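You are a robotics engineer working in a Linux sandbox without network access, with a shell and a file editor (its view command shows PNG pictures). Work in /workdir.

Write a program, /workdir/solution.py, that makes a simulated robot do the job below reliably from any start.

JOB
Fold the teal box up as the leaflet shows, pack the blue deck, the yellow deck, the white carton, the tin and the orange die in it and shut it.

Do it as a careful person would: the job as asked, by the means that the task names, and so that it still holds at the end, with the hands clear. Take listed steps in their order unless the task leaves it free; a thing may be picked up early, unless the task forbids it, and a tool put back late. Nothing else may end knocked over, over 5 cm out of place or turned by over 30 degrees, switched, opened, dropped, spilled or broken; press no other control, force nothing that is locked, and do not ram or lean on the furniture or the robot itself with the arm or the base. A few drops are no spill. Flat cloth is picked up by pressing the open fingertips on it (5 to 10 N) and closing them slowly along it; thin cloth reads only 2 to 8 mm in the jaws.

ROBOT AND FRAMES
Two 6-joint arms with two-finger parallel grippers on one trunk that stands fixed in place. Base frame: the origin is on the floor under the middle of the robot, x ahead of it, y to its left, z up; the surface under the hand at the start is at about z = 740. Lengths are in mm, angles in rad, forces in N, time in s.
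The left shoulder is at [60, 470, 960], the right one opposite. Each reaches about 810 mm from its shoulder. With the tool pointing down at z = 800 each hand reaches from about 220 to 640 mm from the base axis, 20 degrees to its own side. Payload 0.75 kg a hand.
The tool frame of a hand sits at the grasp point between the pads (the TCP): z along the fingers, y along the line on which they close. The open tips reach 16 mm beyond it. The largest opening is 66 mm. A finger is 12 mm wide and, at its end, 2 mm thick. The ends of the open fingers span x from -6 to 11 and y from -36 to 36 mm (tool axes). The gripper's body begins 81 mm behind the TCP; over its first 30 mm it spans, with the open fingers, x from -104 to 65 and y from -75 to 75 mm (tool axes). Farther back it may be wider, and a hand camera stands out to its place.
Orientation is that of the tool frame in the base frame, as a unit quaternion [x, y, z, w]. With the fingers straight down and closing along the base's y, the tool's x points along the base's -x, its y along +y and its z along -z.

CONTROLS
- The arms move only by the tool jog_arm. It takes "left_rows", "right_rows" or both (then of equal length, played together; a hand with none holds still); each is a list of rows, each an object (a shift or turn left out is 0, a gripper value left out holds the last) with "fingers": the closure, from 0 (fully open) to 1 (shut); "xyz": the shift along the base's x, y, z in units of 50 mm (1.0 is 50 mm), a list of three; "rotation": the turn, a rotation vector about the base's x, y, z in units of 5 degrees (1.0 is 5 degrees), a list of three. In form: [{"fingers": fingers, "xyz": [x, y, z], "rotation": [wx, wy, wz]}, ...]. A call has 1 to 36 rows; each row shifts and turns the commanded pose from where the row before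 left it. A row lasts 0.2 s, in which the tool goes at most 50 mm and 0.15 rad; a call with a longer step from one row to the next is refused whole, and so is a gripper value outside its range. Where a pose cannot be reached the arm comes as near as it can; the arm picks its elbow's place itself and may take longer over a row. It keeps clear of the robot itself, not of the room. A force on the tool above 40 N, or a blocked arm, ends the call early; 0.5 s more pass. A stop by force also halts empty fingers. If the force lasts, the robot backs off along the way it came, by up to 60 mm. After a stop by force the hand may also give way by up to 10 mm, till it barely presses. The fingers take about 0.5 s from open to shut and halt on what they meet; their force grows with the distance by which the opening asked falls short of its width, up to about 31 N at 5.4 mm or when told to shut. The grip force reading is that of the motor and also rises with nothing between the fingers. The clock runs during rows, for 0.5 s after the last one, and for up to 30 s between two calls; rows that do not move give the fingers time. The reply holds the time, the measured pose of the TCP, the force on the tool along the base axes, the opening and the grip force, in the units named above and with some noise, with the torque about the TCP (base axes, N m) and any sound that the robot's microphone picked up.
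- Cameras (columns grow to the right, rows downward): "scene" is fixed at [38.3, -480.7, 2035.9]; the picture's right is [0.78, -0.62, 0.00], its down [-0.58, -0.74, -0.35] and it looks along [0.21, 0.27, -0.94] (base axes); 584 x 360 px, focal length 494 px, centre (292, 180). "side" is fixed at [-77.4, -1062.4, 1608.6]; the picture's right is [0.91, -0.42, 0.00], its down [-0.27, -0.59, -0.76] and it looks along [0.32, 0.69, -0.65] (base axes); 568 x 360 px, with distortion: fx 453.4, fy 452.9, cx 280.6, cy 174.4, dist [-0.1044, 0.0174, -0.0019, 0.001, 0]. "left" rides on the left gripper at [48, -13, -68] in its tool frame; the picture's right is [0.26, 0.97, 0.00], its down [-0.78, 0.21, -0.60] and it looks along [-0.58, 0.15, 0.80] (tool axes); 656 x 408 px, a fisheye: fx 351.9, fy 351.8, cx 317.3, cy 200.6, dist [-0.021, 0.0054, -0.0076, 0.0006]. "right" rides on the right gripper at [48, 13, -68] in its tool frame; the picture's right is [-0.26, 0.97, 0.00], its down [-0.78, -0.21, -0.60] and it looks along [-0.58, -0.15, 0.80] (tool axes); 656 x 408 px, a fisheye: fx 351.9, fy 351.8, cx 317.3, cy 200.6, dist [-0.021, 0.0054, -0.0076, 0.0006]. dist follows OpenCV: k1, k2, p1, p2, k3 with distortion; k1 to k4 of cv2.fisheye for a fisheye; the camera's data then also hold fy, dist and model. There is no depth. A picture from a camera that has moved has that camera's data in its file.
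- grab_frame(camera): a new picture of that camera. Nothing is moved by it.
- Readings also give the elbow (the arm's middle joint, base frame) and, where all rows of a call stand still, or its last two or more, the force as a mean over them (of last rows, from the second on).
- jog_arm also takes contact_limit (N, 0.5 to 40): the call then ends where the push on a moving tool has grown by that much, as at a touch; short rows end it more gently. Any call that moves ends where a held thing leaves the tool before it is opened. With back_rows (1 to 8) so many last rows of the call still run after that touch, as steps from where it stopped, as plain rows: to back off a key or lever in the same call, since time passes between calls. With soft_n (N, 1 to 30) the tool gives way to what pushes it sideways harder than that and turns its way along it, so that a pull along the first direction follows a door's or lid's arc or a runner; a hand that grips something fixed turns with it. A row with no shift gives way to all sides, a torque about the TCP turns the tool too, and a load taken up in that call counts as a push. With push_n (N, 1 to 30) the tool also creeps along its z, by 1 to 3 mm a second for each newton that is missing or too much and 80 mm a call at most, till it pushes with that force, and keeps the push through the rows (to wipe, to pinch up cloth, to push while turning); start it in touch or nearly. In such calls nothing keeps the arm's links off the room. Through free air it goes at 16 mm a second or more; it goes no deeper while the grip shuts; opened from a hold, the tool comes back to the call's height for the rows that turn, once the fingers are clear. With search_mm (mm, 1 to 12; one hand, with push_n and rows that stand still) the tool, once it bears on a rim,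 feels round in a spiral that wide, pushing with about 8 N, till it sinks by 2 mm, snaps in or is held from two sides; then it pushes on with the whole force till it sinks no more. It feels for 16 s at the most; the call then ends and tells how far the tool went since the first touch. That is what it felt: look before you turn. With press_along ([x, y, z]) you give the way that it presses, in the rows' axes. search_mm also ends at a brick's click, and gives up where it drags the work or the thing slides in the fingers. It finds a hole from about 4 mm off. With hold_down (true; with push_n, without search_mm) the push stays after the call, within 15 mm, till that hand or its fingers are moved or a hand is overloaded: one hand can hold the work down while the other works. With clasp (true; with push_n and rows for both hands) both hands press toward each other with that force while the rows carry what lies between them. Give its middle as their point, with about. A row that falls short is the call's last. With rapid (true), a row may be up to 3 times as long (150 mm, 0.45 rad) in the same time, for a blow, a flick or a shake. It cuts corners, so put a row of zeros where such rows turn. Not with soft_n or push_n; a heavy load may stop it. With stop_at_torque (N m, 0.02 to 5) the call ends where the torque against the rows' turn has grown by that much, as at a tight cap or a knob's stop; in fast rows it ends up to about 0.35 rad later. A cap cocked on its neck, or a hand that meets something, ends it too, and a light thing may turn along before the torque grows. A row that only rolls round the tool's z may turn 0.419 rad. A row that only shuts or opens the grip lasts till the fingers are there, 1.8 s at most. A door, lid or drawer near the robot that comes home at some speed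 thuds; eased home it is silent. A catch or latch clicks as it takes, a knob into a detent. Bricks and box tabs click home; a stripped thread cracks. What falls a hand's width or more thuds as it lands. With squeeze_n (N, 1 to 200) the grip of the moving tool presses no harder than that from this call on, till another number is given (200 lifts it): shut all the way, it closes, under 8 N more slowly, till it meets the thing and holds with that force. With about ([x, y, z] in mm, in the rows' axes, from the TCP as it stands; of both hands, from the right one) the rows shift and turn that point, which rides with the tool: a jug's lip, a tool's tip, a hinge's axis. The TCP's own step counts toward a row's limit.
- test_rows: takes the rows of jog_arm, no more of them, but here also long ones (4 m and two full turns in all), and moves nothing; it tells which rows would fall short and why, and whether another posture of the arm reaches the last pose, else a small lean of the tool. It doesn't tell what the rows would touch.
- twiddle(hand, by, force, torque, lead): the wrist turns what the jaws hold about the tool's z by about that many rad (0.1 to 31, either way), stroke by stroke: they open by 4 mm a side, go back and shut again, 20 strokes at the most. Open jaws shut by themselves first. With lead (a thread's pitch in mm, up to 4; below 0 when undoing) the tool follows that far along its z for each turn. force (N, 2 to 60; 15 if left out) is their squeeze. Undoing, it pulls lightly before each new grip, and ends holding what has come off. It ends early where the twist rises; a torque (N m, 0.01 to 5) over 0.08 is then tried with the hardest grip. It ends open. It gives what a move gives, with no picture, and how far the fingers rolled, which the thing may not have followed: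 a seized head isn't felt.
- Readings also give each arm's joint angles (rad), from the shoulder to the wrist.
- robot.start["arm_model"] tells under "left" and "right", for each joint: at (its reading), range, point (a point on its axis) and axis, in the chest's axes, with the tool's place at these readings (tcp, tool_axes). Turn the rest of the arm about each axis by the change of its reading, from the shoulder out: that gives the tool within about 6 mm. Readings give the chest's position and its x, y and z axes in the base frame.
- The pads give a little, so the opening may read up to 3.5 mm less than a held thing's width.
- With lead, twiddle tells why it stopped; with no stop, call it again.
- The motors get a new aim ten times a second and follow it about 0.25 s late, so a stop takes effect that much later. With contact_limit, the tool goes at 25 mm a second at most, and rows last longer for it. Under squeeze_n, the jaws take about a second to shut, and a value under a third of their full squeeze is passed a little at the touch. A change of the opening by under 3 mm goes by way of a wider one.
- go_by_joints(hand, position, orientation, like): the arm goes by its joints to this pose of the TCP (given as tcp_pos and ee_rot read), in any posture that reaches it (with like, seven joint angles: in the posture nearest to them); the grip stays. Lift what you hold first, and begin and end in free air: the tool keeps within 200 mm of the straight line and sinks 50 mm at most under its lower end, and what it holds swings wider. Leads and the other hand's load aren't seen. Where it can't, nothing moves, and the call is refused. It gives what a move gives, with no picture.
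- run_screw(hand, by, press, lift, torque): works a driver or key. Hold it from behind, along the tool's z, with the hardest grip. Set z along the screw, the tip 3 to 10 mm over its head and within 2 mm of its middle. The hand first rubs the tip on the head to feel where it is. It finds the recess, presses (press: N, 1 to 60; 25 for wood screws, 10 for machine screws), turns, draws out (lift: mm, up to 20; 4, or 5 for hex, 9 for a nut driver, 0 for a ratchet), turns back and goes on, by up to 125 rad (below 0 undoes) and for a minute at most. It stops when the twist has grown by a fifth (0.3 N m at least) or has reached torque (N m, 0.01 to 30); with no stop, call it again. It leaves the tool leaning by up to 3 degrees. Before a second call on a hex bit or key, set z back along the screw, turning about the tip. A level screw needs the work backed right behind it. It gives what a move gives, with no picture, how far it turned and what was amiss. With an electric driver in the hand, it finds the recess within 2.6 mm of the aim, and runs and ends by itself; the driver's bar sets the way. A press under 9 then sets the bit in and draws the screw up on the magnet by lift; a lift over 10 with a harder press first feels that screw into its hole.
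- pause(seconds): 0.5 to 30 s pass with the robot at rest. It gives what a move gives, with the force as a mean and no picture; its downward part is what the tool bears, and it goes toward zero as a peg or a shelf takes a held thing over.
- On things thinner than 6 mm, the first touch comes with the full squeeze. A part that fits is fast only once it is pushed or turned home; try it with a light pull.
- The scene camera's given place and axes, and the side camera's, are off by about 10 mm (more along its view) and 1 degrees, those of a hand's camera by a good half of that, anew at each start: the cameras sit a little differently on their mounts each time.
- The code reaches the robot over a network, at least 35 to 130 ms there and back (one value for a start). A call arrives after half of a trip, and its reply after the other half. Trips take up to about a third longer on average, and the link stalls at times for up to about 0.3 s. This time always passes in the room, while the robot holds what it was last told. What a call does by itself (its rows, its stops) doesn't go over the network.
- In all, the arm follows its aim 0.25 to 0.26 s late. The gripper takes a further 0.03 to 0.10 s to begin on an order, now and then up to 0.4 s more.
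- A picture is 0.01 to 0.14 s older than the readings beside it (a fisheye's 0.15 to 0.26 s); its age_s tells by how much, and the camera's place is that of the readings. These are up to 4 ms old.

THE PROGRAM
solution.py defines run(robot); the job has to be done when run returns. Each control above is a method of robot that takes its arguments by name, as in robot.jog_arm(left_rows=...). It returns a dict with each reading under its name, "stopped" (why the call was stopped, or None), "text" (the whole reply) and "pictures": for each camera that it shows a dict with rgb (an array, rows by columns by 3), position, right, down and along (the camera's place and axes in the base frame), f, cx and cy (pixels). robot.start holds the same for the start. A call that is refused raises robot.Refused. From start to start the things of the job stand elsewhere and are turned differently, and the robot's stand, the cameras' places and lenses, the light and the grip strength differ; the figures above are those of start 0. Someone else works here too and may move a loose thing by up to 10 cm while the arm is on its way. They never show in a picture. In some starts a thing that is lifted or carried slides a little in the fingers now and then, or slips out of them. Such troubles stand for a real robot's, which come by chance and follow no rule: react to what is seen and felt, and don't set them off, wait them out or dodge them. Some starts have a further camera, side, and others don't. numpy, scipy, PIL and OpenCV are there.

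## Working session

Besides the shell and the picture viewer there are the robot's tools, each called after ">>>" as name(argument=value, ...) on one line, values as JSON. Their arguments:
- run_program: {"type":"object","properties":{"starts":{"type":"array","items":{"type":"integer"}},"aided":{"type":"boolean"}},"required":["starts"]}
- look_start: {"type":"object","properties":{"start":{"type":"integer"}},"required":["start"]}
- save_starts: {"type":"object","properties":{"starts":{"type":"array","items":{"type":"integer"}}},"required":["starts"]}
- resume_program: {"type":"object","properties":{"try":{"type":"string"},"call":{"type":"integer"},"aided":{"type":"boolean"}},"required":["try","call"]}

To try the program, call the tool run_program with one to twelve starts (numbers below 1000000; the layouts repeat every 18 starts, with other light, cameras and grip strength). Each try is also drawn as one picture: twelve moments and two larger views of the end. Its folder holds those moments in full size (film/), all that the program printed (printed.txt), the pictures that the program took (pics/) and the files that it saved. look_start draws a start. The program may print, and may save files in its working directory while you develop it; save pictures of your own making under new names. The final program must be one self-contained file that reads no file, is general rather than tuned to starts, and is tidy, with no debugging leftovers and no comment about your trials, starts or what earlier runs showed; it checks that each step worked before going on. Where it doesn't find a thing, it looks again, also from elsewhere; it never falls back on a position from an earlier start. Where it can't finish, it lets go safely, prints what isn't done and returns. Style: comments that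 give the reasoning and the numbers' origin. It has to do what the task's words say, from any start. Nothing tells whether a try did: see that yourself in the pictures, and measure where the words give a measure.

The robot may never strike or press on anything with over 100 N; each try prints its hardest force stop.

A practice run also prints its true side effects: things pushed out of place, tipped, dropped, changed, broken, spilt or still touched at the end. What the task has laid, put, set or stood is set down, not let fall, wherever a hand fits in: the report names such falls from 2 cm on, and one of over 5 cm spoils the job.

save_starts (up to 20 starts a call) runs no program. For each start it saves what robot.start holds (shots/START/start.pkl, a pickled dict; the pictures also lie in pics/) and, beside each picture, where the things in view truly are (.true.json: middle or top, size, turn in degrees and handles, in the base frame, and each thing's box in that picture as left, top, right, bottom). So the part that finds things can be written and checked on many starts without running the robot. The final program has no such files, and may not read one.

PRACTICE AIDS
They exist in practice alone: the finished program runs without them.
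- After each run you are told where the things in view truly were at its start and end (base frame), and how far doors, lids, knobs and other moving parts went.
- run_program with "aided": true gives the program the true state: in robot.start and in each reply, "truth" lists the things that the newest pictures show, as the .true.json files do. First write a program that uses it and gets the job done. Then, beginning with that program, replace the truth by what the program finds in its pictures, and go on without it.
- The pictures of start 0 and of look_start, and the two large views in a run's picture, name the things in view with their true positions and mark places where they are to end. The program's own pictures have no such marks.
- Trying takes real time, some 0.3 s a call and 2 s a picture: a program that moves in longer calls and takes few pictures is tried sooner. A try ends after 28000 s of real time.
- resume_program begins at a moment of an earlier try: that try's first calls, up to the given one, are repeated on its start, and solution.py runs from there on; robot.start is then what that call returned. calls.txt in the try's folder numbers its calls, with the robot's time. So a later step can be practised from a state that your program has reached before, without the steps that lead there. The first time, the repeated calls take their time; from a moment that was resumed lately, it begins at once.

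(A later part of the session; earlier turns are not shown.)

>>> run_program(starts=[23,401,131,333,218,900,919,939,960,979,1002,1022], aided=true)

```text
start 23: the program ran to its end; ended at 1337 s after 461 calls; force stops 1, the hardest at 40 N; side effects: none; picture: runs/075_start23/film.png
truly, at the start (base frame, mm): teal box middle [368.0, -314.0, 741.0], turned -178.0 degrees; blue deck middle [468.0, -48.0, 758.0], turned -175.0 degrees; teal box inside top [368.0, -316.0, 743.0], turned -178.0 degrees; yellow deck middle [372.0, -52.0, 758.0], turned 178.0 degrees; white carton middle [368.0, 48.0, 762.0], turned -173.0 degrees; tin middle [464.0, 52.0, 761.0], turned -178.0 degrees; orange die middle [412.0, 140.0, 761.0], turned -164.0 degrees; red parts board middle [416.0, 45.0, 744.0], turned -178.0 degrees; teal box inner wall middle [362.0, -162.0, 741.0], turned to 0.0 degrees (shut 90.0, open 0.0); teal box front wall middle [364.0, -211.0, 741.0], turned to -0.0 degrees (shut 90.0, open 0.0); teal box right side middle [250.0, -319.0, 741.0], turned to 0.0 degrees (shut 90.0, open 0.0); teal box wall top middle [363.0, -186.0, 741.0], turned to -0.0 degrees (shut 90.0, open 0.0); teal box right front ear middle [246.0, -214.0, 741.0], turned to -0.0 degrees (shut 90.0, open 0.0); teal box back wall middle [372.0, -417.0, 741.0], turned to -0.0 degrees (shut 90.0, open 0.0); teal box right back ear middle [254.0, -421.0, 741.0], turned to 0.0 degrees (shut 90.0, open 0.0); teal box left side middle [486.0, -309.0, 741.0], turned to 0.0 degrees (shut 90.0, open 0.0)
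truly, at the end (base frame, mm): teal box middle [352.0, -210.0, 741.0], turned -179.0 degrees; blue deck middle [391.0, -241.0, 752.0], turned -178.0 degrees; teal box inside top [352.0, -211.0, 743.0], turned -179.0 degrees; yellow deck middle [317.0, -246.0, 752.0], turned -178.0 degrees; white carton middle [409.0, -174.0, 765.0], turned -178.0 degrees; tin middle [306.0, -177.0, 755.0], turned 149.0 degrees; orange die middle [356.0, -181.0, 755.0], turned -180.0 degrees; teal box back wall middle [353.0, -293.0, 763.0], turned to 86.4 degrees (shut 90.0, open 0.0); teal box right back ear middle [281.0, -290.0, 763.0], turned to 89.3 degrees (shut 90.0, open 0.0); teal box left back ear middle [426.0, -287.0, 763.0], turned to 89.2 degrees (shut 90.0, open 0.0); teal box lid middle [352.0, -218.0, 794.0], turned to 86.6 degrees (shut 90.0, open 0.0); teal box right lid wing middle [259.0, -215.0, 778.0], turned to 87.3 degrees (shut 90.0, open 0.0); teal box right side middle [255.0, -212.0, 763.0], turned to 89.4 degrees (shut 90.0, open 0.0)
truly, parts that move: teal box inner wall turns from 90 (shut) to 0 (open) degrees: 0 at the start, 0 to 108.6 on the way, 97 at the end; teal box front wall turns from 90 (shut) to 0 (open) degrees: -0 at the start, -0 to 91.4 on the way, 89.4 at the end; teal box right side turns from 90 (shut) to 0 (open) degrees: 0 at the start, 0 to 139.7 on the way, 89.4 at the end; teal box wall top turns from 90 (shut) to 0 (open) degrees: -0 at the start, -0 to 96.9 on the way, 81.9 at the end; teal box right front ear turns from 90 (shut) to 0 (open) degrees: -0 at the start, -8 to 135.4 on the way, 89.5 at the end; teal box back wall turns from 90 (shut) to 0 (open) degrees: -0 at the start, -1.4 to 90.9 on the way, 86.4 at the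 end; teal box right back ear turns from 90 (shut) to 0 (open) degrees: 0 at the start, -7.9 to 153.3 on the way, 89.3 at the end; teal box left side turns from 90 (shut) to 0 (open) degrees: 0 at the start, 0 to 140.4 on the way, 88.9 at the end

start 401: the program ran to its end; ended at 632 s after 213 calls; force stops 0; side effects: goods board was pushed out of place; picture: runs/075_start401/film.png
truly, at the start (base frame, mm): teal box middle [368.0, -314.0, 741.0], turned -178.0 degrees; blue deck middle [468.0, -48.0, 758.0], turned -175.0 degrees; teal box inside top [368.0, -316.0, 743.0], turned -178.0 degrees; yellow deck middle [372.0, -52.0, 758.0], turned 178.0 degrees; white carton middle [368.0, 48.0, 762.0], turned -173.0 degrees; tin middle [464.0, 52.0, 761.0], turned -178.0 degrees; orange die middle [412.0, 140.0, 761.0], turned -164.0 degrees; teal box left side middle [486.0, -309.0, 741.0], turned to 0.0 degrees (shut 90.0, open 0.0); teal box back wall middle [372.0, -417.0, 741.0], turned to -0.0 degrees (shut 90.0, open 0.0); teal box left back ear middle [490.0, -412.0, 741.0], turned to 0.0 degrees (shut 90.0, open 0.0); teal box front wall middle [364.0, -211.0, 741.0], turned to -0.0 degrees (shut 90.0, open 0.0); teal box left front ear middle [481.0, -204.0, 741.0], turned to -0.0 degrees (shut 90.0, open 0.0); teal box wall top middle [363.0, -186.0, 741.0], turned to -0.0 degrees (shut 90.0, open 0.0); teal box right side middle [250.0, -319.0, 741.0], turned to 0.0 degrees (shut 90.0, open 0.0); red parts board middle [416.0, 45.0, 744.0], turned -178.0 degrees; teal box inner wall middle [362.0, -162.0, 741.0], turned to 0.0 degrees (shut 90.0, open 0.0)
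truly, at the end (base frame, mm): teal box middle [446.0, -188.0, 742.0], turned 150.0 degrees; blue deck middle [463.0, 61.0, 758.0], turned -180.0 degrees; teal box inside top [445.0, -190.0, 743.0], turned 150.0 degrees; yellow deck middle [368.0, 65.0, 758.0], turned 173.0 degrees; white carton middle [372.0, 165.0, 762.0], turned -178.0 degrees; tin middle [467.0, 160.0, 761.0], turned 177.0 degrees; orange die middle [424.0, 253.0, 761.0], turned -169.0 degrees; teal box right lid wing middle [251.0, -311.0, 742.0], turned to 0.3 degrees (shut 90.0, open 0.0); teal box lid flap middle [299.0, -444.0, 741.0], turned to -0.0 degrees (shut 90.0, open 0.0); teal box lid middle [346.0, -363.0, 741.0], turned to 0.0 degrees (shut 90.0, open 0.0); teal box right back ear middle [339.0, -222.0, 766.0], turned to 80.5 degrees (shut 90.0, open 0.0); teal box back wall middle [395.0, -278.0, 742.0], turned to -0.0 degrees (shut 90.0, open 0.0); teal box left lid wing middle [438.0, -419.0, 742.0], turned to 0.2 degrees (shut 90.0, open 0.0); teal box left back ear middle [472.0, -298.0, 767.0], turned to 80.8 degrees (shut 90.0, open 0.0); teal box right side middle [360.0, -138.0, 763.0], turned to 81.4 degrees (shut 90.0, open 0.0); teal box left side middle [533.0, -238.0, 763.0], turned to 79.5 degrees (shut 90.0, open 0.0)
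truly, parts that move: teal box left side turns from 90 (shut) to 0 (open) degrees: 0 at the start, 0 to 140.1 on the way, 79.5 at the end; teal box back wall turns from 90 (shut) to 0 (open) degrees: -0 at the start, -1.3 to 1.5 on the way, -0 at the end; teal box left back ear turns from 90 (shut) to 0 (open) degrees: 0 at the start, -8.7 to 138.7 on the way, 80.8 at the end; teal box front wall turns from 90 (shut) to 0 (open) degrees: -0 at the start, -1.2 to 1.6 on the way, 0.2 at the end; teal box left front ear turns from 90 (shut) to 0 (open) degrees: -0 at the start, -8.4 to 135 on the way, 78.8 at the end; teal box wall top turns from 90 (shut) to 0 (open) degrees: -0 at the start, -0.1 to 0.1 on the way, 0.1 at the end; teal box right side turns from 90 (shut) to 0 (open) degrees: 0 at the start, 0 to 139.2 on the way, 81.4 at the end; teal box inner wall turns from 90 (shut) to 0 (open) degrees: 0 at the start, 0 to 0 on the way, -0 at the end
FAILED front_wall the box can't be seen well

start 131: the program ran to its end; ended at 1334 s after 486 calls; force stops 1, the hardest at 40 N; side effects: none; picture: runs/075_start131/film.png
truly, at the start (base frame, mm): teal box middle [368.0, -314.0, 741.0], turned -178.0 degrees; blue deck middle [468.0, -48.0, 758.0], turned -175.0 degrees; teal box inside top [368.0, -316.0, 743.0], turned -178.0 degrees; yellow deck middle [372.0, -52.0, 758.0], turned 178.0 degrees; white carton middle [368.0, 48.0, 762.0], turned -173.0 degrees; tin middle [464.0, 52.0, 761.0], turned -178.0 degrees; orange die middle [412.0, 140.0, 761.0], turned -164.0 degrees; teal box front wall middle [364.0, -211.0, 741.0], turned to -0.0 degrees (shut 90.0, open 0.0); teal box wall top middle [363.0, -186.0, 741.0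], turned to -0.0 degrees (shut 90.0, open 0.0); teal box inner wall middle [362.0, -162.0, 741.0], turned to 0.0 degrees (shut 90.0, open 0.0); teal box right front ear middle [246.0, -214.0, 741.0], turned to -0.0 degrees (shut 90.0, open 0.0); teal box right side middle [250.0, -319.0, 741.0], turned to 0.0 degrees (shut 90.0, open 0.0); teal box left front ear middle [482.0, -204.0, 741.0], turned to -0.0 degrees (shut 90.0, open 0.0); teal box left side middle [486.0, -309.0, 741.0], turned to 0.0 degrees (shut 90.0, open 0.0); red parts board middle [416.0, 45.0, 744.0], turned -178.0 degrees; teal box back wall middle [372.0, -417.0, 741.0], turned to -0.0 degrees (shut 90.0, open 0.0)
truly, at the end (base frame, mm): teal box middle [354.0, -193.0, 741.0], turned -180.0 degrees; blue deck middle [393.0, -233.0, 752.0], turned -180.0 degrees; teal box inside top [354.0, -195.0, 743.0], turned -180.0 degrees; yellow deck middle [321.0, -224.0, 752.0], turned 177.0 degrees; white carton middle [408.0, -160.0, 756.0], turned -179.0 degrees; tin middle [310.0, -162.0, 755.0], turned 150.0 degrees; orange die middle [359.0, -168.0, 755.0], turned -178.0 degrees; teal box back wall middle [354.0, -276.0, 763.0], turned to 87.0 degrees (shut 90.0, open 0.0); teal box right back ear middle [282.0, -272.0, 763.0], turned to 89.6 degrees (shut 90.0, open 0.0); teal box left back ear middle [427.0, -271.0, 763.0], turned to 89.5 degrees (shut 90.0, open 0.0); teal box lid middle [354.0, -200.0, 785.0], turned to 92.5 degrees (shut 90.0, open 0.0)
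truly, parts that move: teal box front wall turns from 90 (shut) to 0 (open) degrees: -0 at the start, -0 to 91.6 on the way, 89.4 at the end; teal box wall top turns from 90 (shut) to 0 (open) degrees: -0 at the start, -0 to 97.4 on the way, 82.4 at the end; teal box inner wall turns from 90 (shut) to 0 (open) degrees: 0 at the start, 0 to 109.5 on the way, 96.5 at the end; teal box right front ear turns from 90 (shut) to 0 (open) degrees: -0 at the start, -7.4 to 136.6 on the way, 89.5 at the end; teal box right side turns from 90 (shut) to 0 (open) degrees: 0 at the start, 0 to 139.6 on the way, 89 at the end; teal box left front ear turns from 90 (shut) to 0 (open) degrees: -0 at the start, -10.2 to 129.3 on the way, 89.5 at the end; teal box left side turns from 90 (shut) to 0 (open) degrees: 0 at the start, 0 to 141 on the way, 89 at the end; teal box back wall turns from 90 (shut) to 0 (open) degrees: -0 at the start, -1.2 to 90.7 on the way, 87 at the end

start 333: the program ran to its end; ended at 1117 s after 387 calls; force stops 2, the hardest at 40 N; side effects: none; picture: runs/075_start333/film.png
truly, at the start (base frame, mm): teal box middle [399.0, -182.0, 741.0], turned -162.0 degrees; blue deck middle [493.0, 206.0, 758.0], turned -87.0 degrees; teal box inside top [399.0, -184.0, 743.0], turned -162.0 degrees; yellow deck middle [493.0, 110.0, 758.0], turned -94.0 degrees; white carton middle [393.0, 110.0, 762.0], turned -85.0 degrees; tin middle [393.0, 206.0, 761.0], turned -90.0 degrees; orange die middle [303.0, 158.0, 761.0], turned -76.0 degrees; teal box right front ear middle [255.0, -118.0, 741.0], turned to -0.0 degrees (shut 90.0, open 0.0); teal box inner wall middle [353.0, -37.0, 741.0], turned to 0.0 degrees (shut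 90.0, open 0.0); teal box wall top middle [360.0, -60.0, 741.0], turned to -0.0 degrees (shut 90.0, open 0.0); teal box front wall middle [368.0, -84.0, 741.0], turned to -0.0 degrees (shut 90.0, open 0.0); teal box right side middle [286.0, -218.0, 741.0], turned to 0.0 degrees (shut 90.0, open 0.0); teal box left front ear middle [480.0, -46.0, 741.0], turned to -0.0 degrees (shut 90.0, open 0.0); red t-shirt middle [640.0, 374.0, 776.0]; red parts board middle [398.0, 158.0, 744.0], turned -90.0 degrees; teal box left side middle [512.0, -147.0, 741.0], turned to 0.0 degrees (shut 90.0, open 0.0)
truly, at the end (base frame, mm): teal box middle [345.0, -55.0, 741.0], turned -180.0 degrees; blue deck middle [384.0, -95.0, 752.0], turned -178.0 degrees; teal box inside top [345.0, -57.0, 743.0], turned -180.0 degrees; yellow deck middle [314.0, -92.0, 752.0], turned -179.0 degrees; white carton middle [396.0, -26.0, 756.0], turned -180.0 degrees; tin middle [298.0, -24.0, 755.0], turned -119.0 degrees; orange die middle [348.0, -26.0, 755.0], turned -89.0 degrees; yellow t-shirt middle [656.0, -634.0, 776.0]; blue wash tub middle [648.0, -638.0, 762.0], turned 90.0 degrees
truly, parts that move: teal box right front ear turns from 90 (shut) to 0 (open) degrees: -0 at the start, -7 to 135.3 on the way, 89.5 at the end; teal box inner wall turns from 90 (shut) to 0 (open) degrees: 0 at the start, 0 to 108.4 on the way, 96.6 at the end; teal box wall top turns from 90 (shut) to 0 (open) degrees: -0 at the start, -0 to 97.9 on the way, 82.4 at the end; teal box front wall turns from 90 (shut) to 0 (open) degrees: -0 at the start, -0 to 91.5 on the way, 89.4 at the end; teal box right side turns from 90 (shut) to 0 (open) degrees: 0 at the start, 0 to 139.4 on the way,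 89.4 at the end; teal box left front ear turns from 90 (shut) to 0 (open) degrees: -0 at the start, -8.9 to 121.4 on the way, 90.3 at the end; teal box left side turns from 90 (shut) to 0 (open) degrees: 0 at the start, 0 to 140.4 on the way, 89.4 at the end; teal box right lid wing turns from 90 (shut) to 0 (open) degrees: 0 at the start, 0 to 161.3 on the way, 91.2 at the end

start 218: the program ran to its end; ended at 1129 s after 393 calls; force stops 0; side effects: none; picture: runs/075_start218/film.png
truly, at the start (base frame, mm): teal box middle [419.0, -180.0, 741.0], turned 177.0 degrees; blue deck middle [484.0, 151.0, 758.0], turned -87.0 degrees; teal box inside top [418.0, -182.0, 743.0], turned 177.0 degrees; yellow deck middle [483.0, 55.0, 758.0], turned -94.0 degrees; white carton middle [383.0, 56.0, 762.0], turned -85.0 degrees; tin middle [384.0, 152.0, 761.0], turned -90.0 degrees; orange die middle [293.0, 104.0, 761.0], turned -76.0 degrees; red parts board middle [388.0, 104.0, 744.0], turned -90.0 degrees; teal box back wall middle [413.0, -283.0, 741.0], turned to -0.0 degrees (shut 90.0, open 0.0); teal box left side middle [537.0, -187.0, 741.0], turned to 0.0 degrees (shut 90.0, open 0.0); teal box left back ear middle [531.0, -289.0, 741.0], turned to 0.0 degrees (shut 90.0, open 0.0); teal box right side middle [301.0, -174.0, 741.0], turned to 0.0 degrees (shut 90.0, open 0.0); teal box front wall middle [424.0, -77.0, 741.0], turned to -0.0 degrees (shut 90.0, open 0.0); teal box right back ear middle [295.0, -276.0, 741.0], turned to 0.0 degrees (shut 90.0, open 0.0); teal box wall top middle [425.0, -52.0, 741.0], turned to -0.0 degrees (shut 90.0, open 0.0); teal box lid middle [408.0, -381.0, 741.0], turned to 0.0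 degrees (shut 90.0, open 0.0)
truly, at the end (base frame, mm): teal box middle [349.0, -99.0, 741.0], turned -180.0 degrees; blue deck middle [388.0, -139.0, 752.0], turned -179.0 degrees; teal box inside top [349.0, -101.0, 743.0], turned -180.0 degrees; yellow deck middle [317.0, -140.0, 752.0], turned 179.0 degrees; white carton middle [403.0, -70.0, 756.0], turned -1.0 degrees; tin middle [305.0, -69.0, 755.0], turned -120.0 degrees; orange die middle [355.0, -75.0, 755.0], turned -90.0 degrees; yellow t-shirt middle [656.0, -684.0, 776.0]; blue wash tub middle [648.0, -688.0, 762.0], turned 90.0 degrees
truly, parts that move: teal box back wall turns from 90 (shut) to 0 (open) degrees: -0 at the start, -1.2 to 90.6 on the way, 87.6 at the end; teal box left side turns from 90 (shut) to 0 (open) degrees: 0 at the start, 0 to 140.4 on the way, 89.4 at the end; teal box left back ear turns from 90 (shut) to 0 (open) degrees: 0 at the start, -9.3 to 148.1 on the way, 90.1 at the end; teal box right side turns from 90 (shut) to 0 (open) degrees: 0 at the start, 0 to 139.1 on the way, 89.3 at the end; teal box front wall turns from 90 (shut) to 0 (open) degrees: -0 at the start, -0 to 90.9 on the way, 89.4 at the end; teal box right back ear turns from 90 (shut) to 0 (open) degrees: 0 at the start, -7.3 to 154.7 on the way, 89.3 at the end; teal box wall top turns from 90 (shut) to 0 (open) degrees: -0 at the start, -0.1 to 97.1 on the way, 82.6 at the end; teal box lid turns from 90 (shut) to 0 (open) degrees: 0 at the start, -0.4 to 94 on the way, 94 at the end

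start 900: the program ran to its end; ended at 1144 s after 409 calls; force stops 0; side effects: none; picture: runs/075_start900/film.png
truly, at the start (base frame, mm): teal box middle [360.0, -231.0, 741.0], turned -180.0 degrees; blue deck middle [529.0, 149.0, 758.0], turned -88.0 degrees; teal box inside top [360.0, -233.0, 743.0], turned -180.0 degrees; yellow deck middle [528.0, 53.0, 758.0], turned -95.0 degrees; white carton middle [428.0, 54.0, 762.0], turned -86.0 degrees; tin middle [429.0, 150.0, 761.0], turned -91.0 degrees; orange die middle [338.0, 103.0, 761.0], turned -77.0 degrees; teal box front wall middle [360.0, -128.0, 741.0], turned to -0.0 degrees (shut 90.0, open 0.0); teal box wall top middle [360.0, -103.0, 741.0], turned to -0.0 degrees (shut 90.0, open 0.0); teal box left side middle [478.0, -231.0, 741.0], turned to 0.0 degrees (shut 90.0, open 0.0); teal box right side middle [242.0, -232.0, 741.0], turned to 0.0 degrees (shut 90.0, open 0.0); teal box back wall middle [360.0, -335.0, 741.0], turned to -0.0 degrees (shut 90.0, open 0.0); teal box inner wall middle [360.0, -79.0, 741.0], turned to 0.0 degrees (shut 90.0, open 0.0); teal box left front ear middle [478.0, -126.0, 741.0], turned to -0.0 degrees (shut 90.0, open 0.0); teal box right front ear middle [242.0, -126.0, 741.0], turned to -0.0 degrees (shut 90.0, open 0.0); teal box left back ear middle [478.0, -334.0, 741.0], turned to 0.0 degrees (shut 90.0, open 0.0)
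truly, at the end (base frame, mm): teal box middle [348.0, -99.0, 741.0], turned -179.0 degrees; blue deck middle [387.0, -137.0, 752.0], turned -178.0 degrees; teal box inside top [348.0, -100.0, 743.0], turned -179.0 degrees; white carton middle [399.0, -68.0, 756.0], turned 180.0 degrees; tin middle [303.0, -71.0, 755.0], turned -120.0 degrees; orange die middle [352.0, -74.0, 755.0], turned -90.0 degrees
truly, parts that move: teal box front wall turns from 90 (shut) to 0 (open) degrees: -0 at the start, -0 to 91.4 on the way, 89.4 at the end; teal box wall top turns from 90 (shut) to 0 (open) degrees: -0 at the start, -0 to 97.7 on the way, 82.9 at the end; teal box left side turns from 90 (shut) to 0 (open) degrees: 0 at the start, 0 to 139.8 on the way, 89.2 at the end; teal box right side turns from 90 (shut) to 0 (open) degrees: 0 at the start, 0 to 139.4 on the way, 89.2 at the end; teal box back wall turns from 90 (shut) to 0 (open) degrees: -0 at the start, -1.4 to 90.7 on the way, 87.9 at the end; teal box inner wall turns from 90 (shut) to 0 (open) degrees: 0 at the start, 0 to 108.4 on the way, 96.1 at the end; teal box left front ear turns from 90 (shut) to 0 (open) degrees: -0 at the start, -7.6 to 122.9 on the way, 90.9 at the end; teal box right front ear turns from 90 (shut) to 0 (open) degrees: -0 at the start, -6.8 to 138.1 on the way, 89.5 at the end

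start 919: the program ran to its end; ended at 1189 s after 419 calls; force stops 1, the hardest at 40 N; side effects: none; picture: runs/075_start919/film.png
truly, at the start (base frame, mm): teal box middle [392.0, -216.0, 741.0], turned 156.0 degrees; blue deck middle [422.0, 70.0, 758.0], turned -176.0 degrees; teal box inside top [391.0, -218.0, 743.0], turned 156.0 degrees; yellow deck middle [326.0, 68.0, 758.0], turned 177.0 degrees; white carton middle [324.0, 168.0, 762.0], turned -174.0 degrees; tin middle [420.0, 170.0, 761.0], turned -179.0 degrees; orange die middle [370.0, 259.0, 761.0], turned -165.0 degrees; teal box right front ear middle [327.0, -72.0, 741.0], turned to -0.0 degrees (shut 90.0, open 0.0); teal box right side middle [284.0, -168.0, 741.0], turned to 0.0 degrees (shut 90.0, open 0.0); red parts board middle [372.0, 164.0, 744.0], turned -179.0 degrees; teal box front wall middle [434.0, -122.0, 741.0], turned to -0.0 degrees (shut 90.0, open 0.0); teal box right back ear middle [242.0, -262.0, 741.0], turned to 0.0 degrees (shut 90.0, open 0.0); teal box wall top middle [444.0, -100.0, 741.0], turned to -0.0 degrees (shut 90.0, open 0.0); teal box inner wall middle [454.0, -77.0, 741.0], turned to 0.0 degrees (shut 90.0, open 0.0); teal box back wall middle [349.0, -311.0, 741.0], turned to -0.0 degrees (shut 90.0, open 0.0); teal box right lid wing middle [209.0, -358.0, 741.0], turned to 0.0 degrees (shut 90.0, open 0.0)
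truly, at the end (base frame, mm): teal box middle [348.0, -87.0, 741.0], turned -178.0 degrees; blue deck middle [384.0, -124.0, 752.0], turned -179.0 degrees; teal box inside top [348.0, -88.0, 743.0], turned -178.0 degrees; yellow deck middle [313.0, -123.0, 752.0], turned -177.0 degrees; white carton middle [399.0, -58.0, 756.0], turned -179.0 degrees; tin middle [303.0, -58.0, 755.0], turned 153.0 degrees; orange die middle [352.0, -63.0, 755.0], turned -179.0 degrees
truly, parts that move: teal box right front ear turns from 90 (shut) to 0 (open) degrees: -0 at the start, -7.9 to 131 on the way, 89.5 at the end; teal box right side turns from 90 (shut) to 0 (open) degrees: 0 at the start, 0 to 139.9 on the way, 89.1 at the end; teal box front wall turns from 90 (shut) to 0 (open) degrees: -0 at the start, -0 to 90.9 on the way, 89.4 at the end; teal box right back ear turns from 90 (shut) to 0 (open) degrees: 0 at the start, -8.2 to 152.1 on the way, 90.3 at the end; teal box wall top turns from 90 (shut) to 0 (open) degrees: -0 at the start, -0 to 96.9 on the way, 81 at the end; teal box inner wall turns from 90 (shut) to 0 (open) degrees: 0 at the start, 0 to 109 on the way, 98 at the end; teal box back wall turns from 90 (shut) to 0 (open) degrees: -0 at the start, -1.5 to 90.8 on the way, 87.6 at the end; teal box right lid wing turns from 90 (shut) to 0 (open) degrees: 0 at the start, 0 to 160.4 on the way, 87.3 at the end

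start 939: the program ran to its end; ended at 1132 s after 389 calls; force stops 1, the hardest at 40 N; side effects: none; picture: runs/075_start939/film.png
truly, at the start (base frame, mm): teal box middle [432.0, -218.0, 741.0], turned 163.0 degrees; blue deck middle [347.0, 252.0, 758.0], turned 4.0 degrees; teal box inside top [431.0, -219.0, 743.0], turned 163.0 degrees; yellow deck middle [443.0, 254.0, 758.0], turned -3.0 degrees; white carton middle [444.0, 154.0, 762.0], turned 6.0 degrees; tin middle [348.0, 152.0, 761.0], turned 1.0 degrees; orange die middle [397.0, 63.0, 761.0], turned 15.0 degrees; red parts board middle [396.0, 158.0, 744.0], turned 1.0 degrees; teal box right side middle [319.0, -183.0, 741.0], turned to 0.0 degrees (shut 90.0, open 0.0); teal box right front ear middle [350.0, -82.0, 741.0], turned to -0.0 degrees (shut 90.0, open 0.0); teal box inner wall middle [477.0, -72.0, 741.0], turned to 0.0 degrees (shut 90.0, open 0.0); teal box right back ear middle [289.0, -281.0, 741.0], turned to 0.0 degrees (shut 90.0, open 0.0); teal box front wall middle [462.0, -119.0, 741.0], turned to -0.0 degrees (shut 90.0, open 0.0); teal box wall top middle [470.0, -95.0, 741.0], turned to -0.0 degrees (shut 90.0, open 0.0); teal box back wall middle [401.0, -316.0, 741.0], turned to -0.0 degrees (shut 90.0, open 0.0); teal box right lid wing middle [268.0, -381.0, 741.0], turned to 0.0 degrees (shut 90.0, open 0.0)
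truly, at the end (base frame, mm): teal box middle [350.0, -88.0, 741.0], turned -180.0 degrees; blue deck middle [388.0, -129.0, 752.0], turned 1.0 degrees; teal box inside top [350.0, -90.0, 743.0], turned -180.0 degrees; yellow deck middle [318.0, -129.0, 752.0], turned -2.0 degrees; white carton middle [402.0, -62.0, 756.0], turned -1.0 degrees; tin middle [304.0, -61.0, 755.0], turned -30.0 degrees; orange die middle [354.0, -64.0, 755.0], turned 0.0 degrees
truly, parts that move: teal box right side turns from 90 (shut) to 0 (open) degrees: 0 at the start, 0 to 139.5 on the way, 89.2 at the end; teal box right front ear turns from 90 (shut) to 0 (open) degrees: -0 at the start, -10 to 138.5 on the way, 89.5 at the end; teal box inner wall turns from 90 (shut) to 0 (open) degrees: 0 at the start, 0 to 108.7 on the way, 97.2 at the end; teal box right back ear turns from 90 (shut) to 0 (open) degrees: 0 at the start, -9.9 to 151.1 on the way, 89.6 at the end; teal box front wall turns from 90 (shut) to 0 (open) degrees: -0 at the start, -0 to 91.5 on the way, 89.4 at the end; teal box wall top turns from 90 (shut) to 0 (open) degrees: -0 at the start, -0 to 97.1 on the way, 81.7 at the end; teal box back wall turns from 90 (shut) to 0 (open) degrees: -0 at the start, -1.1 to 90.6 on the way, 87.8 at the end; teal box right lid wing turns from 90 (shut) to 0 (open) degrees: 0 at the start, 0 to 162.8 on the way, 90.8 at the end

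start 960: the program ran to its end; ended at 1168 s after 411 calls; force stops 2, the hardest at 40 N; side effects: wash tub white was pushed out of place; picture: runs/075_start960/film.png
truly, at the start (base frame, mm): teal box middle [324.0, -101.0, 741.0], turned -179.0 degrees; blue deck middle [464.0, 253.0, 758.0], turned -83.0 degrees; teal box inside top [324.0, -103.0, 743.0], turned -179.0 degrees; yellow deck middle [470.0, 157.0, 758.0], turned -90.0 degrees; white carton middle [370.0, 150.0, 762.0], turned -81.0 degrees; tin middle [364.0, 246.0, 761.0], turned -86.0 degrees; orange die middle [277.0, 193.0, 761.0], turned -72.0 degrees; teal box front wall middle [322.0, 2.0, 741.0], turned to -0.0 degrees (shut 90.0, open 0.0); teal box wall top middle [322.0, 27.0, 741.0], turned to -0.0 degrees (shut 90.0, open 0.0); teal box inner wall middle [322.0, 52.0, 741.0], turned to 0.0 degrees (shut 90.0, open 0.0); teal box left front ear middle [440.0, 6.0, 741.0], turned to -0.0 degrees (shut 90.0, open 0.0); teal box left side middle [442.0, -99.0, 741.0], turned to 0.0 degrees (shut 90.0, open 0.0); teal box right front ear middle [204.0, 3.0, 741.0], turned to -0.0 degrees (shut 90.0, open 0.0); teal box right side middle [206.0, -103.0, 741.0], turned to 0.0 degrees (shut 90.0, open 0.0); teal box back wall middle [325.0, -204.0, 741.0], turned to -0.0 degrees (shut 90.0, open 0.0); red parts board middle [372.0, 199.0, 744.0], turned -86.0 degrees
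truly, at the end (base frame, mm): teal box middle [345.0, -58.0, 741.0], turned 179.0 degrees; blue deck middle [457.0, 218.0, 758.0], turned -109.0 degrees; teal box inside top [345.0, -60.0, 743.0], turned 179.0 degrees; yellow deck middle [469.0, 155.0, 758.0], turned -91.0 degrees; white carton middle [370.0, 150.0, 762.0], turned -81.0 degrees; tin middle [365.0, 248.0, 761.0], turned -86.0 degrees; orange die middle [277.0, 193.0, 761.0], turned -72.0 degrees; teal box lid flap middle [342.0, -290.0, 883.0], turned to 56.3 degrees (shut 90.0, open 0.0); teal box lid middle [343.0, -233.0, 817.0], turned to 2.0 degrees (shut 90.0, open 0.0); teal box right lid wing middle [250.0, -223.0, 831.0], turned to 87.4 degrees (shut 90.0, open 0.0); teal box left lid wing middle [435.0, -226.0, 831.0], turned to 89.4 degrees (shut 90.0, open 0.0); teal box back wall middle [343.0, -157.0, 755.0], turned to 37.8 degrees (shut 90.0, open 0.0); teal box right back ear middle [271.0, -135.0, 763.0], turned to 91.1 degrees (shut 90.0, open 0.0); teal box left back ear middle [416.0, -139.0, 763.0], turned to 86.9 degrees (shut 90.0, open 0.0); teal box right side middle [248.0, -57.0, 763.0], turned to 89.6 degrees (shut 90.0, open 0.0); teal box left side middle [442.0, -59.0, 763.0], turned to 88.7 degrees (shut 90.0, open 0.0)
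truly, parts that move: teal box front wall turns from 90 (shut) to 0 (open) degrees: -0 at the start, -0 to 91.5 on the way, 89.4 at the end; teal box wall top turns from 90 (shut) to 0 (open) degrees: -0 at the start, -0 to 97.1 on the way, 81.3 at the end; teal box inner wall turns from 90 (shut) to 0 (open) degrees: 0 at the start, 0 to 109.3 on the way, 97.6 at the end; teal box left front ear turns from 90 (shut) to 0 (open) degrees: -0 at the start, -9.2 to 132.3 on the way, 89.5 at the end; teal box left side turns from 90 (shut) to 0 (open) degrees: 0 at the start, 0 to 140.5 on the way, 88.7 at the end; teal box right front ear turns from 90 (shut) to 0 (open) degrees: -0 at the start, -10.7 to 137.8 on the way, 89.5 at the end; teal box right side turns from 90 (shut) to 0 (open) degrees: 0 at the start, 0 to 139.8 on the way, 89.6 at the end; teal box back wall turns from 90 (shut) to 0 (open) degrees: -0 at the start, -1.5 to 40.6 on the way, 37.8 at the end
FAILED pack the blue deck can't be found

start 979: the program ran to its end; ended at 1185 s after 426 calls; force stops 0; side effects: none; picture: runs/075_start979/film.png
truly, at the start (base frame, mm): teal box middle [459.0, -159.0, 741.0], turned -173.0 degrees; blue deck middle [506.0, 202.0, 758.0], turned -86.0 degrees; teal box inside top [459.0, -161.0, 743.0], turned -173.0 degrees; yellow deck middle [507.0, 106.0, 758.0], turned -93.0 degrees; white carton middle [407.0, 104.0, 762.0], turned -84.0 degrees; tin middle [406.0, 200.0, 761.0], turned -89.0 degrees; orange die middle [316.0, 151.0, 761.0], turned -75.0 degrees; teal box right front ear middle [330.0, -68.0, 741.0], turned to -0.0 degrees (shut 90.0, open 0.0); teal box right side middle [342.0, -173.0, 741.0],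 turned to 0.0 degrees (shut 90.0, open 0.0); teal box front wall middle [447.0, -56.0, 741.0], turned to -0.0 degrees (shut 90.0, open 0.0); teal box wall top middle [444.0, -32.0, 741.0], turned to -0.0 degrees (shut 90.0, open 0.0); teal box inner wall middle [441.0, -8.0, 741.0], turned to 0.0 degrees (shut 90.0, open 0.0); teal box right back ear middle [354.0, -275.0, 741.0], turned to 0.0 degrees (shut 90.0, open 0.0); red parts board middle [411.0, 153.0, 744.0], turned -89.0 degrees; teal box back wall middle [471.0, -262.0, 741.0], turned to -0.0 degrees (shut 90.0, open 0.0); teal box left front ear middle [564.0, -41.0, 741.0], turned to -0.0 degrees (shut 90.0, open 0.0)
truly, at the end (base frame, mm): teal box middle [351.0, -57.0, 741.0], turned 180.0 degrees; blue deck middle [390.0, -96.0, 752.0], turned 179.0 degrees; teal box inside top [351.0, -58.0, 743.0], turned 180.0 degrees; yellow deck middle [319.0, -91.0, 752.0], turned 180.0 degrees; white carton middle [404.0, -26.0, 756.0], turned 179.0 degrees; tin middle [307.0, -28.0, 755.0], turned -120.0 degrees; orange die middle [358.0, -32.0, 755.0], turned -90.0 degrees; yellow t-shirt middle [656.0, -634.0, 776.0]; blue wash tub middle [648.0, -638.0, 762.0], turned 90.0 degrees
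truly, parts that move: teal box right front ear turns from 90 (shut) to 0 (open) degrees: -0 at the start, -7.5 to 137.1 on the way, 89.5 at the end; teal box right side turns from 90 (shut) to 0 (open) degrees: 0 at the start, 0 to 139.7 on the way, 89 at the end; teal box front wall turns from 90 (shut) to 0 (open) degrees: -0 at the start, -0.5 to 91.5 on the way, 89.4 at the end; teal box wall top turns from 90 (shut) to 0 (open) degrees: -0 at the start, -0 to 97.3 on the way, 82.1 at the end; teal box inner wall turns from 90 (shut) to 0 (open) degrees: 0 at the start, 0 to 109.4 on the way, 96.8 at the end; teal box right back ear turns from 90 (shut) to 0 (open) degrees: 0 at the start, -7.8 to 155.3 on the way, 90 at the end; teal box back wall turns from 90 (shut) to 0 (open) degrees: -0 at the start, -1.3 to 90.7 on the way, 88.2 at the end; teal box left front ear turns from 90 (shut) to 0 (open) degrees: -0 at the start, -10.2 to 127.3 on the way, 91 at the end

start 1002: the program ran to its end; ended at 1189 s after 409 calls; force stops 0; side effects: none; picture: runs/075_start1002/film.png
truly, at the start (base frame, mm): teal box middle [396.0, -99.0, 741.0], turned 172.0 degrees; blue deck middle [479.0, 253.0, 758.0], turned -84.0 degrees; teal box inside top [396.0, -100.0, 743.0], turned 172.0 degrees; yellow deck middle [485.0, 157.0, 758.0], turned -91.0 degrees; white carton middle [385.0, 151.0, 762.0], turned -82.0 degrees; tin middle [379.0, 247.0, 761.0], turned -87.0 degrees; orange die middle [292.0, 194.0, 761.0], turned -73.0 degrees; red parts board middle [387.0, 199.0, 744.0], turned -87.0 degrees; teal box right side middle [279.0, -81.0, 741.0], turned to 0.0 degrees (shut 90.0, open 0.0); teal box right back ear middle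 [264.0, -183.0, 741.0], turned to 0.0 degrees (shut 90.0, open 0.0); teal box right front ear middle [295.0, 23.0, 741.0], turned to -0.0 degrees (shut 90.0, open 0.0); teal box back wall middle [381.0, -201.0, 741.0], turned to -0.0 degrees (shut 90.0, open 0.0); teal box front wall middle [411.0, 3.0, 741.0], turned to -0.0 degrees (shut 90.0, open 0.0); teal box wall top middle [415.0, 28.0, 741.0], turned to -0.0 degrees (shut 90.0, open 0.0); teal box inner wall middle [419.0, 52.0, 741.0], turned to 0.0 degrees (shut 90.0, open 0.0); teal box right lid wing middle [259.0, -285.0, 741.0], turned to 0.0 degrees (shut 90.0, open 0.0)
truly, at the end (base frame, mm): teal box middle [354.0, -58.0, 741.0], turned -178.0 degrees; blue deck middle [397.0, -96.0, 752.0], turned -179.0 degrees; teal box inside top [354.0, -60.0, 743.0], turned -178.0 degrees; yellow deck middle [323.0, -98.0, 752.0], turned -179.0 degrees; white carton middle [408.0, -27.0, 756.0], turned -178.0 degrees; tin middle [307.0, -32.0, 755.0], turned -115.0 degrees; orange die middle [357.0, -36.0, 755.0], turned -87.0 degrees; yellow t-shirt middle [658.0, -585.0, 776.0]; blue wash tub middle [651.0, -589.0, 762.0], turned 90.0 degrees; red t-shirt middle [640.0, 424.0, 776.0]; white wash tub middle [648.0, 428.0, 762.0], turned 90.0 degrees
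truly, parts that move: teal box right side turns from 90 (shut) to 0 (open) degrees: 0 at the start, 0 to 139.4 on the way, 89.2 at the end; teal box right back ear turns from 90 (shut) to 0 (open) degrees: 0 at the start, -8.2 to 156.3 on the way, 89.3 at the end; teal box right front ear turns from 90 (shut) to 0 (open) degrees: -0 at the start, -8.2 to 139.5 on the way, 89.5 at the end; teal box back wall turns from 90 (shut) to 0 (open) degrees: -0 at the start, -1.7 to 90.7 on the way, 87.2 at the end; teal box front wall turns from 90 (shut) to 0 (open) degrees: -0 at the start, -0 to 91.5 on the way, 89.4 at the end; teal box wall top turns from 90 (shut) to 0 (open) degrees: -0 at the start, -0 to 96.4 on the way, 81.8 at the end; teal box inner wall turns from 90 (shut) to 0 (open) degrees: 0 at the start, 0 to 108.4 on the way, 97.2 at the end; teal box right lid wing turns from 90 (shut) to 0 (open) degrees: 0 at the start, -0.6 to 166 on the way, 92.9 at the end

start 1022: the program ran to its end; ended at 1170 s after 399 calls; force stops 0; side effects: none; picture: runs/075_start1022/film.png
truly, at the start (base frame, mm): teal box middle [361.0, -93.0, 741.0], turned 158.0 degrees; blue deck middle [501.0, 298.0, 758.0], turned -88.0 degrees; teal box inside top [360.0, -94.0, 743.0], turned 158.0 degrees; yellow deck middle [498.0, 202.0, 758.0], turned -95.0 degrees; white carton middle [398.0, 204.0, 762.0], turned -86.0 degrees; tin middle [401.0, 300.0, 761.0], turned -91.0 degrees; orange die middle [310.0, 255.0, 761.0], turned -77.0 degrees; teal box right side middle [251.0, -49.0, 741.0], turned to 0.0 degrees (shut 90.0, open 0.0); red parts board middle [404.0, 252.0, 744.0], turned -91.0 degrees; teal box right front ear middle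 [291.0, 49.0, 741.0], turned to -0.0 degrees (shut 90.0, open 0.0); teal box front wall middle [399.0, 3.0, 741.0], turned to -0.0 degrees (shut 90.0, open 0.0); teal box right back ear middle [213.0, -144.0, 741.0], turned to 0.0 degrees (shut 90.0, open 0.0); teal box wall top middle [409.0, 26.0, 741.0], turned to -0.0 degrees (shut 90.0, open 0.0); teal box back wall middle [322.0, -189.0, 741.0], turned to -0.0 degrees (shut 90.0, open 0.0); teal box inner wall middle [418.0, 49.0, 741.0], turned to 0.0 degrees (shut 90.0, open 0.0); teal box left side middle [470.0, -137.0, 741.0], turned to 0.0 degrees (shut 90.0, open 0.0)
truly, at the end (base frame, mm): teal box middle [351.0, -65.0, 741.0], turned -180.0 degrees; blue deck middle [390.0, -105.0, 752.0], turned -178.0 degrees; teal box inside top [351.0, -67.0, 743.0], turned -180.0 degrees; yellow deck middle [317.0, -105.0, 752.0], turned -179.0 degrees; white carton middle [402.0, -39.0, 756.0], turned -180.0 degrees; tin middle [306.0, -38.0, 755.0], turned -120.0 degrees; orange die middle [354.0, -39.0, 755.0], turned -90.0 degrees; red t-shirt middle [640.0, 474.0, 776.0]; red parts board middle [404.0, 252.0, 744.0], turned -91.0 degrees; white wash tub middle [648.0, 478.0, 762.0], turned 90.0 degrees; yellow t-shirt middle [673.0, -539.0, 776.0]; blue wash tub middle [668.0, -542.0, 762.0], turned 86.0 degrees
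truly, parts that move: teal box right side turns from 90 (shut) to 0 (open) degrees: 0 at the start, 0 to 140.1 on the way, 89.1 at the end; teal box right front ear turns from 90 (shut) to 0 (open) degrees: -0 at the start, -8.3 to 137.1 on the way, 89.5 at the end; teal box front wall turns from 90 (shut) to 0 (open) degrees: -0 at the start, -0 to 91.2 on the way, 89.4 at the end; teal box right back ear turns from 90 (shut) to 0 (open) degrees: 0 at the start, -8.6 to 154.3 on the way, 89.6 at the end; teal box wall top turns from 90 (shut) to 0 (open) degrees: -0 at the start, -0 to 97 on the way, 80.8 at the end; teal box back wall turns from 90 (shut) to 0 (open) degrees: -0 at the start, -1.4 to 90.6 on the way, 90 at the end; teal box inner wall turns from 90 (shut) to 0 (open) degrees: 0 at the start, 0 to 109.3 on the way, 98.1 at the end; teal box left side turns from 90 (shut) to 0 (open) degrees: 0 at the start, 0 to 140.4 on the way, 89.1 at the end
```

```bash
cd /workdir; echo "## 401"; sed -n '/== ears/,$p' runs/075_start401/trace.txt | cut -c1-160 | head -16; echo "## 960"; sed -n '/== flap/,$p' runs/075_start960/trace.txt | cut -c1-700; echo "## 23"; sed -n '/== set_down/,$p' runs/075_start23/trace.txt | cut -c1-170 | tail -n +5
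```

```text
## 401
== ears 177 t=558
RETRY the right hand can't reach its work 
 [179r -22,-123,256 o66 BLIND 0.97/919 dz0 e2,0,0 | 446,-188,-30 ]
[182r -43,-175,232 o66 BLIND 0.98/924 dz1 e1,2,1 | 446,-188,-30 ]
[185r -35,-136,252 o66 BLIND 0.97/1092 dz-1 e2,2,1 | 446,-188,-30 ]
[188r -32,-156,248 o66 BLIND 0.97/956 dz-1 e1,-1,1 | 446,-188,-30 ]
[191r -67,-217,195 o66 BLIND 0.99/1125 dz2 e1,3,0 | 446,-188,-30 ]
RETRY the box can't be seen well 
 [197r -22,-125,256 o66 BLIND 0.98/940 dz1 e1,0,0 | 446,-188,-30 ]
[200r -45,-174,233 o66 BLIND 0.98/921 dz1 e1,2,0 | 446,-188,-30 ]
[203r -35,-137,252 o66 BLIND 0.97/1083 dz-1 e2,2,1 | 446,-188,-30 ]
[206r -34,-157,246 o66 BLIND 0.97/970 dz-1 e1,-1,1 | 446,-188,-30 ]
[209r -68,-218,196 o66 BLIND 0.98/1119 dz2 e1,3,0 | 446,-188,-30 ]
RETRY the box can't be seen well 
 FAILED the box can't be seen well
## 960
== flap 318 t=992
[324l -28,70,248 o66 BLIND 0.40/464 dz-3 e4,-6,1 P-11 L+11 | 345,-58,-1 I=98 w-=87 ]
[327l -54,116,224 o66 BLIND 0.57/578 dz-1 e6,-9,1 P-12 L+11 | 345,-58,-1 ]
[330l -35,92,241 o66 BLIND 0.37/351 dz-1 e5,-8,0 P-12 L+11 | 345,-58,-1 ]
[333l -45,76,245 o66 SEE 0.78/862 dz-2 e5,-4,0 P-11 L+11 | 345,-58,-1 ]
== set_down 333 t=1020
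<blue 0.07 118,330,-81 e8,14,1 tilt3 > <blue 0.07 118,330,-81 e8,14,1 > <blue 0.06 118,330,-81 e8,14,1 > <blue 0.05 118,330,-81 e8,14,1 > <blue 0.07 118,330,-81 e8,14,1 > <blue 0.08 118,330,-81 e8,14,1 > <blue 0.06 118,330,-81 e8,14,1 > <blue 0.08 118,330,-81 e8,14,1 > <blue 0.08 118,330,-81 e8,14,1 > <blue 0.07 118,330,-81 e8,14,1 > <blue 0.05 118,330,-81 e8,14,1 > <blue 0.09 118,330,-81 e8,14,1 > RETRY the blue deck can't be found 
 [359r -31,-124,260 o66 SEE 0.76/829 dz-0 e7,-2,0 B-6 L+7 | 345,-58,-1 be+=87 ]
<blue 0.06 116,328,-81 e15,49,27 > <blue 0.10 116,328,-81 e15,49,27 > <blue 0.08 116,328,-81 e15,49,27 > <blue 0.08 116,328,-81 e15,49,27 > <blue 0.07 116,328,-81 e15,49,27 > <blue 0.08 116,328,-81 e15,49,27 > <blue 0.06 116,328,-81 e15,49,27 > <blue 0.07 116,328,-81 e15,49,27 > <blue 0.08 116,328,-81 e15,49,27 > <blue 0.07 116,328,-81 e15,49,27 > <blue 0.05 116,328,-81 e15,49,27 > <blue 0.09 116,328,-81 e15,49,27 > RETRY the blue deck can't be found 
 [386r -28,-120,258 o66 SEE 0.69/717 dz-0 e7,-3,0 L+5 | 345,-58,-1 ]
<blue 0.06 113,330,-81 e15,49,27 > <blue 0.11 113,330,-81 e15,49,27 > <blue 0.08 113,330,-81 e15,49,27 > <blue 0.08 113,330,-81 e15,49,27 > <blue 0.07 113,330,-81 e15,49,27 > <blue 0.08 113,330,-81 e15,49,27 > <blue 0.06 113,330,-81 e15,49,27 > <blue 0.07 113,330,-81 e15,49,27 > <blue 0.08 113,330,-81 e15,49,27 > <blue 0.07 113,330,-81 e15,49,27 > <blue 0.05 113,330,-81 e15,49,27 > <blue 0.09 113,330,-81 e15,49,27 > RETRY the blue deck can't be found 
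 FAILED the blue deck can't be found
## 23
[353r -36,-41,94 o66 BLIND 0.56/1026 dz1 e0,1,0 B-9 L+10 | 350,-94,1 ]
<yell 0.76 -37,-35,0 e-1,-1,0 > <whit 0.81 34,244,0 e8,-4,-1 > left 12 w40 [362l 42,30,71 o40 SEE 0.85/631 dz-3 e4,1,-1 B-8 | 350,-94,1 ]
RETRY the left arm can't reach [400. -66. 808.] 
   !! 363 row 12 (left): force on tool changed by as much as was asked
[369r -37,-117,253 o66 SEE 0.96/1130 dz1 e2,1,-1 L+5 | 350,-94,1 ]
<whit 0.08 26,244,2 e-14,214,0 tilt23 > <whit 0.09 26,244,2 e-14,214,0 tilt23 > <whit 0.84 50,15,6 e11,-15,4 tilt23 > <whit 0.86 38,31,2 e-2,1,0 tilt23 > <whit 0.83 38,31
[390r 48,31,90 o66 SEE 0.92/678 dz0 e0,0,0 | 350,-94,1 ]
<whit 0.82 48,33,-2 e-2,2,0 tilt24 > <tin 0.86 124,243,-1 e5,-1,0 > left 0 w45 [399l -49,23,67 o45 SEE 0.99/701 dz-3 e3,0,0 | 350,-94,1 ]
[402l -46,31,10 o66 SEE 0.87/657 dz-3 e3,-1,0 | 350,-94,1 ]
<tin 0.79 -48,35,0 e0,3,0 > <oran 0.87 79,336,12 e8,-3,1 > left 12 w24 [409l 0,21,70 o24 SEE 0.93/454 dz-3 e4,-1,0 | 350,-94,1 ]
[412l 3,28,89 o65 SEE 0.91/823 dz-3 e4,-1,0 | 350,-94,1 ]
<oran 0.75 4,27,3 e2,0,4 > == pack 412 t=1188
[414l -29,88,77 o65 SEE 0.87/1052 dz-1 e2,-8,-1 | 350,-94,1 ]
[417l -31,79,45 o0 F-5,9,24 | 350,-94,1 ]
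[423l -33,148,120 o66 SEE 0.90/948 dz1 e4,-12,-1 be--7 be+-9 | 350,-88,0 B=91 be-=96 L=42 be+=96 ]
[430l -33,49,84 o28 F-1,6,4 | 350,-96,1 B=85 be-=89 P=99 L=77 ]
[433l -31,37,66 o39 F-1,5,2 | 349,-98,1 P=118 ]
[436l -33,55,47 o42 F1,-2,10 | 349,-99,1 B=90 P=92 L=88 ]
[440l -46,122,227 o66 SEE 0.92/1171 dz-0 e6,-6,0 w-+6 | 349,-99,1 be+=89 ]
[443l -45,117,225 o66 SEE 0.92/1214 dz-0 e7,-6,0 | 349,-99,1 ]
== shut 443 t=1275
board [419.8 151.5] 3 [454l -36,123,226 o66 SEE 0.91/1123 dz-1 e3,-4,0 w-+6 | 352,-210,1 ]
board [419.4  34.9] -114 == finish 461 t=1337
```

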